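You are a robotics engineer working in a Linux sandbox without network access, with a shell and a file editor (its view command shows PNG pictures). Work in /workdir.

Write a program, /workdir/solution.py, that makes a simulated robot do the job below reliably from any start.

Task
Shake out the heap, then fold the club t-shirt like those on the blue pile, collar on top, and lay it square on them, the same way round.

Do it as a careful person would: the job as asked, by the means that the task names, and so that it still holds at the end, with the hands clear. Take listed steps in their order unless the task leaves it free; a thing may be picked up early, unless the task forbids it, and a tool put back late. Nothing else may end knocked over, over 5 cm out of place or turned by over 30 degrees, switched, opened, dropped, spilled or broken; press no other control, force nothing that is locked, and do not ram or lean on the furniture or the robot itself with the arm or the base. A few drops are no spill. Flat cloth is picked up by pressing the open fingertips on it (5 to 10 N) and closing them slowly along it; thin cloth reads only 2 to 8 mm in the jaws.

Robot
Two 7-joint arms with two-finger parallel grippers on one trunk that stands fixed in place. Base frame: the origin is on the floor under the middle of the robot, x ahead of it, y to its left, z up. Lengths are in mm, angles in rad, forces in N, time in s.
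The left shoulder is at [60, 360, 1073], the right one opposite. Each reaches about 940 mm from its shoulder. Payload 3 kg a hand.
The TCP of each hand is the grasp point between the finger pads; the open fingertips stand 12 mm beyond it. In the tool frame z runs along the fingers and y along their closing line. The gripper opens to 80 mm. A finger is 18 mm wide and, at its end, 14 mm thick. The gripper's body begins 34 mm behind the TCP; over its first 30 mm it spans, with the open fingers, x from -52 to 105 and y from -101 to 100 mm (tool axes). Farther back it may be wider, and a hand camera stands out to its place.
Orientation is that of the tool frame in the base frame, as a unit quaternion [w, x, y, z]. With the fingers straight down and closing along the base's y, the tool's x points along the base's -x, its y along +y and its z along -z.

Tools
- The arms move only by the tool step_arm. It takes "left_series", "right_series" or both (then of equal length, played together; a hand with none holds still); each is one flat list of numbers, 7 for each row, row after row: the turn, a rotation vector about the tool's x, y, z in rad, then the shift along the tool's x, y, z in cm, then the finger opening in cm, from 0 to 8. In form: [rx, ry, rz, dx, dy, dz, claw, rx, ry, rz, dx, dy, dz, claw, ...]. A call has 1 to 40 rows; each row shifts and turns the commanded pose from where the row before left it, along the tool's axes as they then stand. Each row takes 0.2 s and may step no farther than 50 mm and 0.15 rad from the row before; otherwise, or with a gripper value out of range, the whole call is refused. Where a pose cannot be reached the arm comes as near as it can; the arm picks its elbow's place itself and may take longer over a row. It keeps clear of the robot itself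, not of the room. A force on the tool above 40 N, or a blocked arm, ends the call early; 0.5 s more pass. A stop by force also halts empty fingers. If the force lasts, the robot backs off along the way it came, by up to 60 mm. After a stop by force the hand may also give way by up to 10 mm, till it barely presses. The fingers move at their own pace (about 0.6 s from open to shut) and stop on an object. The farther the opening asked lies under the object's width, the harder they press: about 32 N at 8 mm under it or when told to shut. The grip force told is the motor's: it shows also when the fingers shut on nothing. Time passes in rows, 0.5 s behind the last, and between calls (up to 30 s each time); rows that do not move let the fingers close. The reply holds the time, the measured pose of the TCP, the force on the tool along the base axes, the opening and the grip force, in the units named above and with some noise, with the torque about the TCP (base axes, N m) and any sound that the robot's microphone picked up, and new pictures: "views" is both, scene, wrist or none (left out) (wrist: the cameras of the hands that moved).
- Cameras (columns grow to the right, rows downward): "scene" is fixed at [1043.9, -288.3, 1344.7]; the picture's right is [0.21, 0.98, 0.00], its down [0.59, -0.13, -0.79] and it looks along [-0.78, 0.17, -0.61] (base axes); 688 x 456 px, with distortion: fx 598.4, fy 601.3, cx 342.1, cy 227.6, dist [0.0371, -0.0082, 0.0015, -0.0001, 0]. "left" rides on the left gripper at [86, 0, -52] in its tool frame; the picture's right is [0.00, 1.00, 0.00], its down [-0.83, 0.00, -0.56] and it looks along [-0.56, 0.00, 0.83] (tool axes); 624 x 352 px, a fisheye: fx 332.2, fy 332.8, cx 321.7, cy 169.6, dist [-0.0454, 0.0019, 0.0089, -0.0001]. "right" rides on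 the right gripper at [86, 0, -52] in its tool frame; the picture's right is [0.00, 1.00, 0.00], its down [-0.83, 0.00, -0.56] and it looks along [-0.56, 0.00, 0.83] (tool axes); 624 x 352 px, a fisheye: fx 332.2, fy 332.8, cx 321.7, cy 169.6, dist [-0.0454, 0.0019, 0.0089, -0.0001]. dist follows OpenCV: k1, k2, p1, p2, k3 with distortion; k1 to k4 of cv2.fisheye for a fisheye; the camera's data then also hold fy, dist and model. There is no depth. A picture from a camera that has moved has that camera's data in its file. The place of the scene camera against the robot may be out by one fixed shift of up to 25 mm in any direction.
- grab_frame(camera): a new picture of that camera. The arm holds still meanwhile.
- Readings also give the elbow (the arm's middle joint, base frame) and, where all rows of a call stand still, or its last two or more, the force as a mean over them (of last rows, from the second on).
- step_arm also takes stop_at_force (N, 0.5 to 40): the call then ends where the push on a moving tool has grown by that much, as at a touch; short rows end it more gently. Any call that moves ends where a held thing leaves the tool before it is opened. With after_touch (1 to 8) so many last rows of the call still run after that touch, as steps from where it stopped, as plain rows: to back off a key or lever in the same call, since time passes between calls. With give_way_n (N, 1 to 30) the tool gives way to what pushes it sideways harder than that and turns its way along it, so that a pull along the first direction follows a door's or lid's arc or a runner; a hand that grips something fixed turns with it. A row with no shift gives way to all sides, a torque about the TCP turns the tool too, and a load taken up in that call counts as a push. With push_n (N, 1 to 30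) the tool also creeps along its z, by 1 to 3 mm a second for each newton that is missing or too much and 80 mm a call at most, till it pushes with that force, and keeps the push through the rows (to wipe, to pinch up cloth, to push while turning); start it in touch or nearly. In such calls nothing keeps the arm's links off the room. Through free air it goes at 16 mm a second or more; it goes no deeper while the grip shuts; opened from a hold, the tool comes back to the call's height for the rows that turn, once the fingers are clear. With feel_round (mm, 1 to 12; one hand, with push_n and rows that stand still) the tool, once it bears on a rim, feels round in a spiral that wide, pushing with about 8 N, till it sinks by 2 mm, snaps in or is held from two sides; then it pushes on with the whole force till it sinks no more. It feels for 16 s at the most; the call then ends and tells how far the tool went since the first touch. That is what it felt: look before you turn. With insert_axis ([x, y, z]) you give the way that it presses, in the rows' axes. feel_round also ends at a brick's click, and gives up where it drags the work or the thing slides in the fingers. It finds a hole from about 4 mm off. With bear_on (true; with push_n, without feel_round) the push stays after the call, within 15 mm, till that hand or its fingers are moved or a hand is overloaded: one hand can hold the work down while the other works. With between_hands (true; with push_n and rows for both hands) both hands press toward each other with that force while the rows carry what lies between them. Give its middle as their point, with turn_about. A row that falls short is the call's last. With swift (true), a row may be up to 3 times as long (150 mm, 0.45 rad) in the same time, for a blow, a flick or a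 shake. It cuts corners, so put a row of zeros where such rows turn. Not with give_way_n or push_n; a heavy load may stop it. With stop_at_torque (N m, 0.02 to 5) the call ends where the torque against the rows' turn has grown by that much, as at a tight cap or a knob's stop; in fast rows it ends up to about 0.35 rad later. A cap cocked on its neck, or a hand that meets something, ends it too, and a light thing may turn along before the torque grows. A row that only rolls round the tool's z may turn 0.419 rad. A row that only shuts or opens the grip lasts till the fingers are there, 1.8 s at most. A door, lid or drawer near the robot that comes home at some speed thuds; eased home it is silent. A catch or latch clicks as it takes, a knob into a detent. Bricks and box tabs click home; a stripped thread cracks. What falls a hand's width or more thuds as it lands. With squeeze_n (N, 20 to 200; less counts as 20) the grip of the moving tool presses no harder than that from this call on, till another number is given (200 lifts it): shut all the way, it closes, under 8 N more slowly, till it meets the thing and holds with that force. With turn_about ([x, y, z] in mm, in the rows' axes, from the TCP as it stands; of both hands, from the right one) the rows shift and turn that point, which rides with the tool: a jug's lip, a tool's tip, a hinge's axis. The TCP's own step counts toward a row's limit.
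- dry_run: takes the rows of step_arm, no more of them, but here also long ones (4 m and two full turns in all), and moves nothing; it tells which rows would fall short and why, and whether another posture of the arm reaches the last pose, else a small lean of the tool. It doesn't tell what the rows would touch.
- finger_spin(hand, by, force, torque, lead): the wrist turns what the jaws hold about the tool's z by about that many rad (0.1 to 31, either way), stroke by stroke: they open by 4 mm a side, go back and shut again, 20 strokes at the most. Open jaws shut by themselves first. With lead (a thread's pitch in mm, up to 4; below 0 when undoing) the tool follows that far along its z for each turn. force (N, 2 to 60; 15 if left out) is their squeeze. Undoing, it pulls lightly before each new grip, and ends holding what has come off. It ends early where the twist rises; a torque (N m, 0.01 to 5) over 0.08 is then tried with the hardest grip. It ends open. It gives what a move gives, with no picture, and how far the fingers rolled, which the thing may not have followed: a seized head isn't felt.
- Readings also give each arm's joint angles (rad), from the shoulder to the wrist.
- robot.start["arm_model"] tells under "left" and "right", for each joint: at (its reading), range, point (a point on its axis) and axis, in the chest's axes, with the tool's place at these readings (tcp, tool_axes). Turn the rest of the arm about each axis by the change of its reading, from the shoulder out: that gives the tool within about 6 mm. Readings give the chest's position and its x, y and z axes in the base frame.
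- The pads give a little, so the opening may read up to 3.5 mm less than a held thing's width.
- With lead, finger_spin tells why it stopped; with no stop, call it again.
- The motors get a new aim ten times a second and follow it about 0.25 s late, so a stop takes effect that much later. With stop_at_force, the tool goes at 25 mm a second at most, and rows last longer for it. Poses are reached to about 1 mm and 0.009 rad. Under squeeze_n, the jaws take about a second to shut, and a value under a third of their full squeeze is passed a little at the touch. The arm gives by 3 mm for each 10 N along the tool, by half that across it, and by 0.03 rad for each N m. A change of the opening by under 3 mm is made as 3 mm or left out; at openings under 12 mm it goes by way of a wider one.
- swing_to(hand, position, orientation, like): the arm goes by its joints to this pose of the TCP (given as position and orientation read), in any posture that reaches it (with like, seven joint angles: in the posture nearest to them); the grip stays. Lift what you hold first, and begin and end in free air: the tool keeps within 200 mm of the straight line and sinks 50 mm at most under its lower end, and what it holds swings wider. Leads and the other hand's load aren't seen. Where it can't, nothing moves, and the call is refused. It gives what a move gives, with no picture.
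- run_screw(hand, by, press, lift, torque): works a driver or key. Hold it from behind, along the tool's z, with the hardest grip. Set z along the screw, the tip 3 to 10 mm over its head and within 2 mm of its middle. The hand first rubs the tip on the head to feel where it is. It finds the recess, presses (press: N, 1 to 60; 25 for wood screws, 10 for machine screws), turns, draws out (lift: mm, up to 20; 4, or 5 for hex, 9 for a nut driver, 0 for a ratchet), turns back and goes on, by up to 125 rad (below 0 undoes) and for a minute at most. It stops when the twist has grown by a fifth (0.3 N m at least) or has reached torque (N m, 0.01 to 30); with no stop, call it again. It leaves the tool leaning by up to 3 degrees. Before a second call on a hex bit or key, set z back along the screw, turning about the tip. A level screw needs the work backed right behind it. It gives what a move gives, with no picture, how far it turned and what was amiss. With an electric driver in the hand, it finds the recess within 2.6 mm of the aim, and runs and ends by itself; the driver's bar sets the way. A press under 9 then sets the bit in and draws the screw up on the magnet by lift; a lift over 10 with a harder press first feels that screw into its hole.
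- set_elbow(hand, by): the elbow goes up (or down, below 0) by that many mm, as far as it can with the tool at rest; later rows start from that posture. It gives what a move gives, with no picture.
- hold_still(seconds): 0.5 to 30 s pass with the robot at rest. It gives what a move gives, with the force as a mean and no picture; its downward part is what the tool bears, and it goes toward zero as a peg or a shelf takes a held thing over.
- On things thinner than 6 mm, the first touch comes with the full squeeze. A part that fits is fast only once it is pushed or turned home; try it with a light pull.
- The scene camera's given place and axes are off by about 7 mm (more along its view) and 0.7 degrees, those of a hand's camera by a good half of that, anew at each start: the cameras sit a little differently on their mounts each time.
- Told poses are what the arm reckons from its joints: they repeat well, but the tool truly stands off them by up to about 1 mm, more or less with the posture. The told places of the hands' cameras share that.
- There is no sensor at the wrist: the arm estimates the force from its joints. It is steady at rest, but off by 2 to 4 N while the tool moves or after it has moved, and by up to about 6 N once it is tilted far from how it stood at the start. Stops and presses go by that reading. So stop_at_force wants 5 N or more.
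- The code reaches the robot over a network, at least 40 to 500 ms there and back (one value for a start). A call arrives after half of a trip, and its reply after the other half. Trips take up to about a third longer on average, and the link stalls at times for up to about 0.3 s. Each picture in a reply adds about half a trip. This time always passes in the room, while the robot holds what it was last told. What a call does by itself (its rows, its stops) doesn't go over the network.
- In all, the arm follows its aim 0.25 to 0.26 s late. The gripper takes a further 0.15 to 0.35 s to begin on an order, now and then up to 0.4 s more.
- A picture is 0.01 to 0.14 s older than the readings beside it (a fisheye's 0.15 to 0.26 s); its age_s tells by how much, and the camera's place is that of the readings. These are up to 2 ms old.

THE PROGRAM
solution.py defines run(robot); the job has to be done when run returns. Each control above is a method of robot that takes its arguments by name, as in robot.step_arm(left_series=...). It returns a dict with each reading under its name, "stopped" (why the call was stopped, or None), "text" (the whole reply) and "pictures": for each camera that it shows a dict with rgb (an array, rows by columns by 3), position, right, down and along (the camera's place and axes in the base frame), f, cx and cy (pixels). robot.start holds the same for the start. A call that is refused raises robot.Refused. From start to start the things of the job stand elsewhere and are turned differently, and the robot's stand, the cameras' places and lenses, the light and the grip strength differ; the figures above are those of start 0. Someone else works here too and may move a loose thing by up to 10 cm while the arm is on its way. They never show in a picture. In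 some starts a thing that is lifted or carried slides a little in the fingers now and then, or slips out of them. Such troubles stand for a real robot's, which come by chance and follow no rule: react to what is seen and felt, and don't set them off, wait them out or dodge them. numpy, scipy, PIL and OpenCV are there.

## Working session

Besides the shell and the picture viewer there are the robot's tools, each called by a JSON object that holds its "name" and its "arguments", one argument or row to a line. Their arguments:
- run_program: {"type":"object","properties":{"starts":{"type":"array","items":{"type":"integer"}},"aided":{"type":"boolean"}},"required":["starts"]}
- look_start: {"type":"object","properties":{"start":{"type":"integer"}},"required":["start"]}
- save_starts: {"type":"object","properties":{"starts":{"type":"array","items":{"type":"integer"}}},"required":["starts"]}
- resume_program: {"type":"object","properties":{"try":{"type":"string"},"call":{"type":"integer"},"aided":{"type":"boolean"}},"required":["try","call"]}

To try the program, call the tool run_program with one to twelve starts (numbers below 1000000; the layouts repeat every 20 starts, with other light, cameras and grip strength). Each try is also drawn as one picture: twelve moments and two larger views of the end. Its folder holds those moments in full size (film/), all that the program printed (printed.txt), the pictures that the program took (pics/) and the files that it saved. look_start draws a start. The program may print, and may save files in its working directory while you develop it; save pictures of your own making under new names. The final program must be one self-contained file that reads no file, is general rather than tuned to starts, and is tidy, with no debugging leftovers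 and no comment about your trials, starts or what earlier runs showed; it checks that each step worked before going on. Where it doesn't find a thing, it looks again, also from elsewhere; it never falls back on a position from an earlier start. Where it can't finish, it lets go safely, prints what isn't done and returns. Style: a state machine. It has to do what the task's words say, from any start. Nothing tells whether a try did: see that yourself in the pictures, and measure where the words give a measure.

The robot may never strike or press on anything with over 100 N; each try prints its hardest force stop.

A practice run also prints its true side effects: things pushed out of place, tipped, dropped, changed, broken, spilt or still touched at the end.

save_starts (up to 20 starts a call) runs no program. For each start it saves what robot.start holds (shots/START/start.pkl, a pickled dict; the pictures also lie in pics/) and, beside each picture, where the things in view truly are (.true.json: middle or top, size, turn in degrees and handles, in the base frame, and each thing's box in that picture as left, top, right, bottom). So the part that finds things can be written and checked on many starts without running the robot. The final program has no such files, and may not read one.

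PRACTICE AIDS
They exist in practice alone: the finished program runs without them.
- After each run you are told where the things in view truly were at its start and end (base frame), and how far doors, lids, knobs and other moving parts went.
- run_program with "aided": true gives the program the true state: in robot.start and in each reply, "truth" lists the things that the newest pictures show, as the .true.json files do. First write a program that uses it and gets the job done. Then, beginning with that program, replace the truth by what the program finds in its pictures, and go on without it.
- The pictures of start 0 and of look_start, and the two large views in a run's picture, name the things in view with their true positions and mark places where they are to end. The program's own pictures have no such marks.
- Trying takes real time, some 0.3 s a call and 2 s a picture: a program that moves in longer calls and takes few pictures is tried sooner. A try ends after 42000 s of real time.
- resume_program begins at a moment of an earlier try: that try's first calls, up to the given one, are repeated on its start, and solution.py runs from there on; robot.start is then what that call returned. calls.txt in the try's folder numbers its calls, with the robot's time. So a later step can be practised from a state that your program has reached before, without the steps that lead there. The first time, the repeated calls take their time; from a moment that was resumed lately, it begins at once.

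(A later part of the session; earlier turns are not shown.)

```bash
cd /workdir && wc -l core.py && ls
```

```text
1113 core.py
batch
core.py
dev.py
f1.txt
f2.txt
fruns
lab
meter.txt
pics
runs
shots
sim
solution.py
start0
tools
view
```

View /workdir/view/a.png

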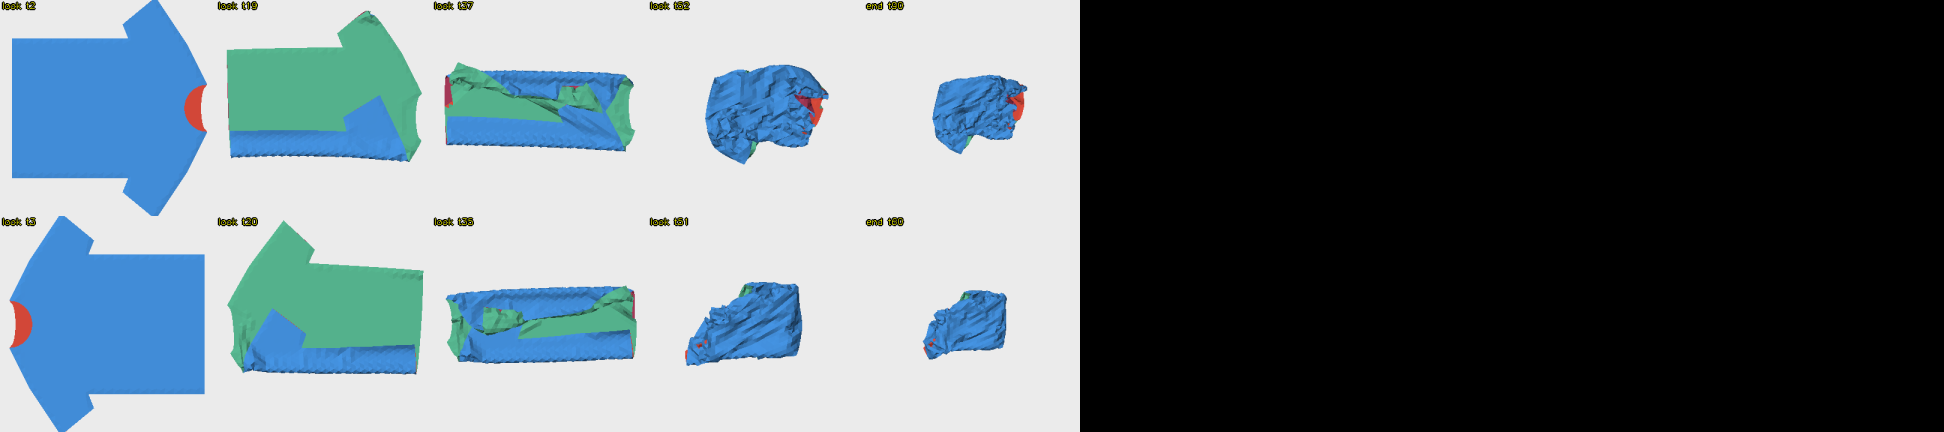

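```bash
cd /workdir && sed -n 1,560p core.py
```

```text
"""Shakes out a t-shirt, folds it like those on the pile and lays it on them.

The pile's board is slid aside to free the table. The shirt is hung from its lowest corners, then
shaken and laid out by pairs of corners until it lies open, crosswise and face up. Lifted on the
line of one side fold, it folds there by its own weight and is laid face down. The other side is
folded over, then the hem onto the shoulders. Taken by the shoulders, through all layers, it is
turned over onto the pile, collar on top. The board is slid back.
Lengths are in mm, angles in degrees.
"""
from collections import namedtuple
from itertools import product

import cv2
import numpy as np
from scipy.ndimage import map_coordinates
from scipy.optimize import least_squares
from scipy.spatial.transform import Rotation

HANDS = ('left', 'right')
SIDE = {'left': 1, 'right': -1}
OTHER = {'left': 'right', 'right': 'left'}
SHOULDER = {h: np.array([60., 360. * SIDE[h], 1073.]) for h in HANDS}
DOWN = np.diag([-1., 1., -1.])          # fingers straight down, closing along y
CAMERA = np.array([86., 0., -52.])      # a hand's camera in its tool frame
WRIST_NEAREST, WRIST_FARTHEST = 350, 690
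WRIST_ROOM = 244                        # least distance between the two wrists
PINCH_REACH = 835
ONE_CORNER = 5.6                        # a thicker hold has more than one corner in it

TABLE, BOARD_TOP, PILE_TOP = 740., 755., 796.
TABLE_NEAR, TABLE_RIGHT, TABLE_LEFT = 420., -520., 730.
BOARD_SIZE, FOLDED_SIZE = (300., 260.), (244., 215.)
BOARD_ASIDE = (580., 400., 0.)
LAMP_ZONE = (625., 470.)                # the fingers keep out of the table's far left part
LAY_REACH = 815
LAY_Y = -110.                           # where the shirt is hung and trailed out
FOLD = 105.                             # from the shirt's middle line to a side fold
HEM_FOLD = FOLD - 7                     # the hem end is folded narrower, to lie hidden
HEM_PLACE = 442.                        # how far up the shirt the hem is laid
BEND = 8.                               # a fold comes to lie this far short of the pinched line

# Half of the shirt's outline: (from the hem towards the collar, from the middle line).
HEM, ARMPIT, CUFF, SLEEVE, SEAM, NECK, NAPE = (np.array(p, float) for p in (
    (0, 166), (276, 167), (263, 200), (342, 265), (417, 152), (465, 56), (450, 0)))
OPEN_HALF = np.array([HEM, ARMPIT, CUFF, SLEEVE, SEAM, NECK, NAPE])
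FOLDED_HALF = np.array([(0, HEM_FOLD), (440, FOLD), NECK, NAPE])
PACKET_HALF = np.array([(HEM_PLACE / 2, FOLD), *FOLDED_HALF[1:]])
COLLAR = np.array([(448, 90), NECK, NAPE, NECK * (1, -1), (448, -90)])
OPEN_AREA = 176600.
EMBLEM = np.array([317., 0.])

# What is held together with a hem corner: the part, 1 if it is on the same side of the shirt, how
# far the shirt then hangs down, and costs of laying it away from the robot and towards it.
PARTNERS = (('sleeve', 1, 480, (0, 35)), ('shoulder', 1, 400, (45, 15)), ('hem', -1, 445, (45, 200)))
Hold = namedtuple('Hold', 'cost part away hem_hand depth places')

CELL = 2.
GX, GY = np.meshgrid(np.arange(300, 1100, CELL), np.arange(-620, 820, CELL), indexing='ij')
GRID = np.stack([GX, GY], -1)
ON_TABLE = (GX > TABLE_NEAR - 25) & (GY > TABLE_RIGHT) & (GY < TABLE_LEFT)


class Lost(Exception):
    """A move went wrong, or the cloth is not in a hand that should hold it."""


class Stuck(Exception):
    """The job cannot go on."""


# ---------------------------------------------------------------- geometry

def V(*values):
    return np.array(values, float)


def norm(v):
    return np.linalg.norm(v, axis=-1)


def unit(v):
    return np.asarray(v, float) / (norm(v) + 1e-9)


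def at(p, z):
    return V(p[0], p[1], z)


def heading(v):
    return np.degrees(np.arctan2(v[1], v[0]))


def towards(angle):
    return V(np.cos(np.radians(angle)), np.sin(np.radians(angle)))


def wrap(angle, middle=0., period=360.):
    return (angle - middle + period / 2) % period - period / 2 + middle


def turn(axis, angle):
    return cv2.Rodrigues(V(*axis) * np.radians(angle))[0]


def rotvec(R):
    return Rotation.from_matrix(R).as_rotvec()


def turned(angle, vectors):
    return np.asarray(vectors, float) @ turn([0, 0, 1], angle)[:2, :2].T


def to_table(pose, points):
    """Points given in the frame of pose = (x, y, heading), as places on the table."""
    return pose[:2] + turned(pose[2], points)


def to_local(pose, points):
    return turned(-pose[2], points - pose[:2])


def rectangle(size):
    return np.array([(1, 1), (-1, 1), (-1, -1), (1, -1)]) * V(*size) / 2


def within(errors, limits):
    return all(np.abs(errors) < limits)


def outline(left, right):
    return np.vstack([left, right[-2::-1] * [1, -1]])


# ---------------------------------------------------------------- arms

def tool(yaw, pitch=0.):
    """Fingers down, turned by yaw; with pitch above 0 they lean away from the camera's side."""
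    return turn([0, 0, 1], yaw) @ turn([0, -1, 0], pitch) @ DOWN


def tipped(R, way, angle):
    """The tool R with its fingers leaning farther along a level way."""
    return turn([way[1], -way[0], 0], angle) @ R


def wrist(p, R):
    return p - 207 * R[:, 2]


def radial(hand, p):
    return unit(p[:2] - SHOULDER[hand][:2])


def stretch(hand, p):
    return norm(p[:2] - SHOULDER[hand][:2])


def too_far(hand, p, R):
    arm = wrist(p, R) - SHOULDER[hand]
    along = arm @ R[:, 2]
    return np.hypot(along, norm(arm - along * R[:, 2]) - 88) > WRIST_FARTHEST


def lean(hand, p, R):
    """The tool R, leaning to or from the shoulder no more than the arm's reach demands."""
    for _ in range(45):
        if too_far(hand, p, R):
            R = tipped(R, radial(hand, p), 2)
        elif norm(wrist(p, R) - SHOULDER[hand]) < WRIST_NEAREST:
            R = tipped(R, radial(hand, p), -2)
        else:
            break
    return R


def postures(places, yaws, tilt=np.eye(3)):
    """The tools for hands at places: upright or tilted, as far as their reach and each other allow.
    The hand that is nearer to its shoulder gives way, the more so where the other arm passes over it."""
    tools = {h: lean(h, p, tilt @ tool(yaws[h])) for h, p in places.items()}
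    if len(places) == 2:
        inward = {h: unit((places[OTHER[h]] - places[h])[:2]) for h in HANDS}
        ahead = {h: inward[h] @ radial(h, places[h]) for h in HANDS}
        ease = {h: max(ahead[h], 0.01) for h in HANDS}
        room = WRIST_ROOM + 28 * min(*ahead.values(), 0) ** 4
        for _ in range(40):
            if norm(np.subtract(*(wrist(places[h], tools[h]) for h in HANDS))) > room:
                break
            tools = {h: tipped(tools[h], inward[h], ease[h] / sum(ease.values())) for h in HANDS}
    return tools


def easy_yaw(hand, p):
    """The yaw from which the hand can turn about 150 degrees either way."""
    return heading(radial(hand, p)) - 46


class Arms:
    """Collects rows for both hands and plays them with step_arm."""

    def __init__(self, robot):
        self.robot, self.reply = robot, robot.start
        self.pose = {h: self.measured(h) for h in HANDS}
        self.yaw = {h: self.yaw_of(h) for h in HANDS}
        self.gap = {h: 80. for h in HANDS}
        self.rows = {h: [] for h in HANDS}

    def measured(self, hand):
        w, x, y, z = self.reply[hand + '_orientation']
        return V(*self.reply[hand + '_position']), Rotation.from_quat([x, y, z, w]).as_matrix()

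    def yaw_of(self, hand):
        p, R = self.pose[hand]
        return wrap(heading(R[:, 1]) - 90, easy_yaw(hand, p))

    def pos(self, hand):
        return self.pose[hand][0].copy()

    def span(self):
        return self.pos('left') - self.pos('right')

    def thickness(self, hand):
        return self.reply[hand + '_finger_gap']

    def holds(self, hand):
        return self.gap[hand] == 0 and 0.9 < self.thickness(hand) < 32

    def row(self, hand, p, R):
        p0, R0 = self.pose[hand]
        self.rows[hand].append([*rotvec(R0.T @ R), *(R0.T @ (p - p0) / 10), self.gap[hand] / 10])
        self.pose[hand] = p, R

    def wait(self, hands, rows=0):
        """The hands stand still until all collected rows have run, and for some rows more."""
        end = max(map(len, self.rows.values())) + rows
        for h in hands:
            while len(self.rows[h]) < end:
                self.row(h, *self.pose[h])

    def grip(self, hands, gap):
        self.wait(hands)
        self.gap.update({h: gap for h in hands})
        self.wait(hands, 1)

    def lines(self, goals, yaws, tools):
        """For each hand, seven poses on the straight way to its goal."""
        shares = np.linspace(0, 1, 7)
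        places = {h: np.linspace(self.pos(h), V(*goal), 7) for h, goal in goals.items()}
        leans = [postures({h: places[h][k] for h in goals},
                          {h: self.yaw[h] + share * (yaws[h] - self.yaw[h]) for h in goals})
                 for k, share in enumerate(shares)]
        lines = {}
        for h in goals:
            first = rotvec(self.pose[h][1] @ leans[0][h].T)
            last = rotvec(tools[h] @ leans[-1][h].T) if h in tools else np.zeros(3)
            extra = Rotation.from_rotvec(np.linspace(first, last, 7))
            lines[h] = places[h], extra * Rotation.from_matrix([pair[h] for pair in leans])
        return lines

    def move(self, goals, yaws=(), tools=(), step=49., rows=1):
        """Straight moves of the hands in goals, which start and arrive together."""
        self.wait(goals)
        yaws = {**self.yaw, **dict(yaws)}
        lines = self.lines(goals, yaws, tools)
        turns = {h: (Rs[:-1].inv() * Rs[1:]).as_rotvec() for h, (_, Rs) in lines.items()}
        costs = [np.maximum(norm(np.diff(lines[h][0], axis=0)) / step, norm(turns[h]) / 0.145) for h in goals]
        total = np.r_[0, np.cumsum(np.max(costs, axis=0) + 1e-9)]
        rows = max(rows, int(np.ceil(total[-1] - 1e-6)))
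        for s in np.interp(np.linspace(0, total[-1], rows + 1)[1:], total, np.arange(7)):
            k = min(int(s), 5)
            for h, (places, Rs) in lines.items():
                R = Rs[k] * Rotation.from_rotvec(turns[h][k] * (s - k))
                self.row(h, places[k] + (places[k + 1] - places[k]) * (s - k), R.as_matrix())
        self.yaw = yaws

    def to(self, hand, p, yaw=None, R=None, **options):
        self.move({hand: p}, {} if yaw is None else {hand: yaw}, {} if R is None else {hand: R}, **options)

    def shift(self, hands, by, **options):
        self.move({h: self.pos(h) + by for h in hands}, tools={h: self.pose[h][1] for h in hands}, **options)

    def travel(self, goals, yaws, tools):
        """Moves empty hands. Where they start or end close together, they pass side by side."""
        for places, turned in (({h: self.pos(h) for h in goals}, self.yaw), (goals, yaws)):
            if len(goals) == 2 and norm(places['left'] - places['right']) < 255:
                apart = 260 - (places['left'] - places['right'])[1]
                self.move({h: p + (0, SIDE[h] * apart / 2, 70) for h, p in places.items()}, turned)
        self.move(goals, yaws, tools)

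    def unwind(self, hand, p, R):
        """If the wrist has turned over, or the hand is not at p, swings the arm to that pose."""
        if abs(self.reply[hand + '_joint angles'][4]) < 1.8 and norm(self.measured(hand)[0] - p) < 25:
            return False
        azimuth = np.radians(-heading(radial(hand, p)))
        x, y, z, w = Rotation.from_matrix(R).as_quat()
        try:
            self.reply = self.robot.swing_to(hand=hand, position=p.tolist(), orientation=[w, x, y, z],
                                             like=[azimuth, -0.2, 0., 1.9, 0., 1.6, azimuth])
        except self.robot.Refused:
            return False
        self.pose[hand] = self.measured(hand)
        self.yaw[hand] = self.yaw_of(hand)
        return True

    def play(self, views=None, **options):
        """Sends the collected rows; tells whether they all ran as planned."""
        moved = [h for h in HANDS if self.rows[h]]
        self.wait(moved)
        rows, self.rows = self.rows, {h: [] for h in HANDS}
        count, ran = max(map(len, rows.values())), True
        for i in range(0, count, 40):
            series = {h + '_series': np.ravel(rows[h][i:i + 40]).tolist() for h in moved}
            if views and i + 40 >= count:
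                series['views'] = views
            self.reply = self.robot.step_arm(**series, **options)
            if self.reply['stopped'] or 'meet the other arm' in self.reply['text']:
                ran = False
                break
        for h in moved:
            (p, R), (true_p, true_R) = self.pose[h], self.measured(h)
            off, askew = norm(true_p - p), norm(rotvec(true_R.T @ R)) > 0.015
            ran = ran and off < 60
            self.pose[h] = true_p if not ran or off > 6 else p, true_R if askew else R
            if askew:
                self.yaw[h] = self.yaw_of(h)
        return ran


# ---------------------------------------------------------------- vision

def project(camera, points):
    """Pixel coordinates of points in a hand's fisheye picture."""
    d = points - V(*camera['position'])
    x, y, z = (d @ V(*camera[axis]) for axis in ('right', 'down', 'along'))
    r = np.hypot(x, y) + 1e-9
    angle = np.arctan2(r, z)
    scale = angle * np.polyval([*camera['dist'][3::-1], 1], angle ** 2) / r
    u, v = camera['f'] * x * scale + camera['cx'], camera['fy'] * y * scale + camera['cy']
    return (np.where(angle < 1.25, c, -1e4).astype(np.float32) for c in (u, v))


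class PlanView:
    """What the hand cameras show on a level plane at height z, as masks over GRID. If the
    board's pose is given, what the pile on it hides is left out."""

    def __init__(self, cameras, z, board=None):
        views, votes = 0, 0
        for camera in cameras:
            u, v = project(camera, np.dstack([GX, GY, np.full_like(GX, z)]))
            rows, columns = camera['rgb'].shape[:2]
            aside = np.abs(u - camera['cx'])
            fingers = (v > 228) & (aside > 80) & (aside < 160 + 0.9 * (v - 228))
            seen = (u > 1) & (u < columns - 2) & (v > 1) & (v < rows - 2) & ~fingers & ON_TABLE
            if board is not None:
                foot, eye = to_table(board, rectangle(V(*FOLDED_SIZE) + 36)), V(*camera['position'])
                top = eye[:2] + (foot - eye[:2]) * (eye[2] - z) / (eye[2] - PILE_TOP)
                seen &= ~paint(cv2.convexHull(np.float32([*foot, *top]))[:, 0])
            picture = cv2.GaussianBlur(camera['rgb'], (0, 0), 0.7)
            r, g, b = cv2.split(cv2.remap(picture, u, v, cv2.INTER_LINEAR).astype(np.float32))
            blueness = (b - r) / (b + r + 12)
            blueness -= np.percentile(blueness[seen], 35) if seen.any() else 0
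            votes = votes + seen * np.array([blueness > 0.40, blueness > 0.17, blueness < -0.06])
            views = views + seen
        self.seen = views > 0
        self.blue, self.covered = (votes[:2] == views) & self.seen
        self.yellow = votes[2] > 0


def morph(mask, operation, size):
    return cv2.morphologyEx(mask.astype(np.uint8), operation, np.ones((size, size))) > 0


def largest(mask):
    """The largest connected part of a mask, with its holes filled."""
    mask = morph(morph(mask, cv2.MORPH_CLOSE, 3), cv2.MORPH_OPEN, 3).astype(np.uint8)
    contours = cv2.findContours(mask, cv2.RETR_EXTERNAL, cv2.CHAIN_APPROX_NONE)[0]
    return cv2.drawContours(np.zeros_like(mask), sorted(contours, key=cv2.contourArea)[-1:], -1, 1, -1) > 0


def paint(polygon):
    cells = (polygon - GRID[0, 0])[:, ::-1] / CELL
    return cv2.fillPoly(np.zeros(GX.shape, np.uint8), [np.int32(np.round(cells))], 1) > 0


def area(mask):
    return mask.sum() * CELL ** 2


def along_edges(polygon, spacing=6.):
    return np.vstack([np.linspace(p, q, int(norm(q - p) / spacing) + 1, endpoint=False)
                      for p, q in zip(polygon, np.roll(polygon, -1, 0))])


def edge_distance(mask):
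    """A function giving the distance of table places from the mask's edge, below 0 inside."""
    outside, inside = (cv2.distanceTransform(m.astype(np.uint8), cv2.DIST_L2, 5) for m in (~mask, mask))
    field = cv2.GaussianBlur(CELL * np.clip(outside - inside, -500, 500), (0, 0), 1).astype(float)
    return lambda p: map_coordinates(field, ((p - GRID[0, 0]) / CELL).T, order=1, mode='nearest')


def fit_outline(polygon, mask, headings):
    """The pose (x, y, heading) in which the polygon best matches the mask."""
    coarse, half, shrink = 4 * CELL, 48, 4
    small = cv2.resize(mask.astype(np.float32), None, fx=1 / shrink, fy=1 / shrink, interpolation=cv2.INTER_AREA)
    small, middle, best = np.pad(small, half), polygon.mean(0), (-np.inf, None)
    for angle in headings:
        corners = to_table(V(0, 0, angle), polygon - middle)
        inside = np.zeros((2 * half + 1,) * 2, np.float32)
        cv2.fillPoly(inside, [np.int32(np.round(corners[:, ::-1] / coarse + half))], 1)
        weights = 2 * inside - cv2.dilate(inside, np.ones((11, 11)))
        _, score, _, (column, row) = cv2.minMaxLoc(cv2.matchTemplate(small, weights, cv2.TM_CCORR))
        if score > best[0]:
            place = GRID[0, 0] + coarse * V(row, column) + (coarse - CELL) / 2
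            best = score, V(*to_table(V(*place, angle), -middle), angle)
    distance, points = edge_distance(mask), along_edges(polygon)
    points = points[to_table(best[1], points)[:, 0] > TABLE_NEAR]
    return least_squares(lambda pose: distance(to_table(pose, points)), best[1], loss='cauchy', f_scale=5.,
                         x_scale=[1, 1, 0.3], max_nfev=30).x


class Outline:
    """An outline as points along its edge, each with the way out of it."""

    def __init__(self, left, right):
        self.polygon = outline(left, right)
        points = along_edges(self.polygon)
        steps = np.roll(points, -1, 0) - points
        self.edge, self.outward = points + steps / 2, turned(90, steps / norm(steps)[:, None])


OPEN = Outline(OPEN_HALF, OPEN_HALF)


def trust(angle):
    """What each edge point of the open shirt counts. One that faces away from the robot may be a fold."""
    return np.interp(turned(angle, OPEN.outward)[:, 0], (0.6, 0.9), (1, 0.4))


class Shirt:
    """The shirt as it lies on the table."""

    def __init__(self, mask, view):
        edge = np.searchsorted(GX[:, 0], TABLE_NEAR + 4)
        self.mask, self.points = mask, GRID[mask]
        self.overhung = mask[np.maximum(np.arange(len(mask)), edge)]    # carried on past the table's edge
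        self.distance = edge_distance(self.overhung)
        self.share = area(mask) / OPEN_AREA
        emblem = morph(mask, cv2.MORPH_ERODE, 9) & view.yellow
        self.face_up = area(emblem) > 250
        self.emblem = GRID[emblem].mean(0) if self.face_up else None

    def guesses(self):
        """Rough poses in which the open outline follows much of the edge and leaves out little."""
        coarse, half, middle, found = 3 * CELL, 54, V(220, 0), []
        small = cv2.resize(self.overhung.astype(np.float32), None, fx=1 / 3, fy=1 / 3, interpolation=cv2.INTER_AREA)
        small = np.pad(small, half, 'edge')
        for angle in range(0, 360, 5):
            def cells(points):
                return np.int32(np.round(turned(angle, points - middle) / coarse + half))

            weights = np.zeros((2 * half + 1,) * 2, np.float32)
            cv2.fillPoly(weights, [cells(OPEN.polygon)[:, ::-1]], 0.1)
            for side in (1, -1):
                np.add.at(weights, tuple(cells(OPEN.edge - side * 8 * OPEN.outward).T), side * trust(angle))
            _, score, _, (column, row) = cv2.minMaxLoc(cv2.matchTemplate(small, weights, cv2.TM_CCORR))
            found.append((score, V(*GRID[0, 0] + coarse * V(row, column) + CELL - turned(angle, middle), angle)))
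        peaks = [f for k, f in enumerate(found) if f[0] >= max(found[k - 1][0], found[(k + 1) % len(found)][0])]
        return [pose for _, pose in sorted(peaks, key=lambda f: -f[0])[:8]]

    def follows(self, pose, slack):
        """For each edge point of the open outline, whether the shirt's edge runs there (0 to 1)."""
        places, outward = to_table(pose, OPEN.edge), 6 * turned(pose[2], OPEN.outward)
        rise = self.distance(places + outward) - self.distance(places - outward)
        near = np.clip(1.6 - np.abs(self.distance(places)) / slack, 0, 1)
        return near * np.clip((rise - 8.5) / 2, 0, 1) * (places[:, 0] > TABLE_NEAR)

    def locate(self):
        """The pose of the part that lies flat: the hem's middle and the way to the collar."""
        fits = []
        for pose in self.guesses():
            for slack in (14, 9):
                start, weights = pose, self.follows(pose, slack) * trust(pose[2])
                pose = least_squares(lambda p: np.r_[weights * self.distance(to_table(p, OPEN.edge)), 0.3 * (p - start)],
                                     start, loss='soft_l1', f_scale=3., max_nfev=10).x
            left_out = area(self.mask & ~paint(to_table(pose, OPEN.edge + 10 * OPEN.outward)))
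            score = self.follows(pose, 9) @ trust(pose[2]) - left_out / 360
            if self.face_up:
                score += np.interp(norm(to_local(pose, self.emblem) - EMBLEM), (30, 90), (33, 0))
            fits.append((score, pose))
        return max(fits, key=lambda fit: fit[0])[1]

    def misfit(self, pose, points):
        """How far the edge is from points of the outline. Past the table's edge, cloth must hang."""
        places = to_table(pose, points)
        distance = self.distance(places)
        return np.where(places[:, 0] > TABLE_NEAR + 15, np.abs(distance), distance).max(initial=0)

    def inside(self, p):
        """A place to pinch the edge at p, and the way into the cloth."""
        inward = unit(self.points[norm(self.points - p) < 45].mean(0) - p)
        return np.maximum(p + 20 * inward, (TABLE_NEAR + 22, -np.inf)), inward

    def outermost(self, direction, near=None):
        around = self.points
        if near is not None:
            distance = norm(around - near)
            around = around[distance < distance.min() + 50]
        depth = around @ unit(direction)
        return around[depth > depth.max() - 3].mean(0)

    def sharpest_corner(self, angles):
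        corners = [self.inside(self.outermost(towards(angle))) for angle in angles]
        return min(corners, key=lambda corner: (norm(self.points - corner[0]) < 55).sum())

    def part(self, pose, name, side):
        """Where to pinch a hem corner, a sleeve or a shoulder, and by how much that is in doubt."""
        point, outward = {'hem': (HEM, (-1, 1)), 'sleeve': (SLEEVE, (0.5, 1)), 'shoulder': (SEAM, None)}[name]
        point = point * (1, side)
        expected = to_table(pose, point)
        if outward:
            found = self.outermost(turned(pose[2], V(*outward) * (1, side)), expected)
        else:
            rim = self.points[self.distance(self.points) > -3]
            found = rim[np.argmin(norm(rim - expected))]
        clear = self.follows(pose, 16)[norm(OPEN.edge - point) < 50].mean()
        return self.inside(found)[0], 0.7 * norm(found - expected) + 25 * (1 - clear)

    def holds(self, pose):
        """All holds that the hands can take. Only hanging from the hem undoes a fold across the shirt."""
        parts = {(name, side): self.part(pose, name, side) for name, *_ in PARTNERS for side in (1, -1)}
        folded_across = self.misfit(pose, COLLAR) > 30
        for (name, same, depth, costs), side, hand in product(PARTNERS, (1, -1), HANDS):
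            (corner, doubt), (partner, more) = parts['hem', side], parts[name, side * same]
            places = {hand: corner, OTHER[hand]: partner}
            for away, cost in zip((True, False), costs if can_take(places) else ()):
                ends_face_down = self.face_up ^ (side * same == SIDE[hand]) ^ (not away)
                cost += doubt + more + abs(swing_of(places)) / 10 + (35 * ends_face_down + 70 * folded_across) * (same == 1)
                yield Hold(cost, name, away, hand, depth, places)

    def end(self, pose, way, v):
        """How far along the shirt its edge lies at v, towards the hem (way -1) or the collar (1)."""
        local = to_local(pose, self.points)
        along = way * local[np.abs(local[:, 1] - v) < 8, 0]
        if not len(along):
            raise Lost('the shirt is not where it should be')
        return way * along.max()

    def side(self, pose, way, u):
        """How far from the shirt's middle line its edge lies at u, to the left (way 1) or the right (-1)."""
        return self.end(pose + (0, 0, 90), way, -u)

    def side_line(self, pose, way):
        """The straight line along a folded side: its v at the hem and at the shoulder, and the most
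        that the edge departs from it."""
        along = np.linspace(45, 395, 15)
        edge = [self.side(pose, way, u) for u in along]
        line = np.polyfit(along, edge, 1)
        return np.polyval(line, (0, 440)), np.abs(np.polyval(line, along) - edge).max()

    def first_fold(self, pose):
        """Where to pinch the hem and the shoulder, on the line of the far side's fold."""
```

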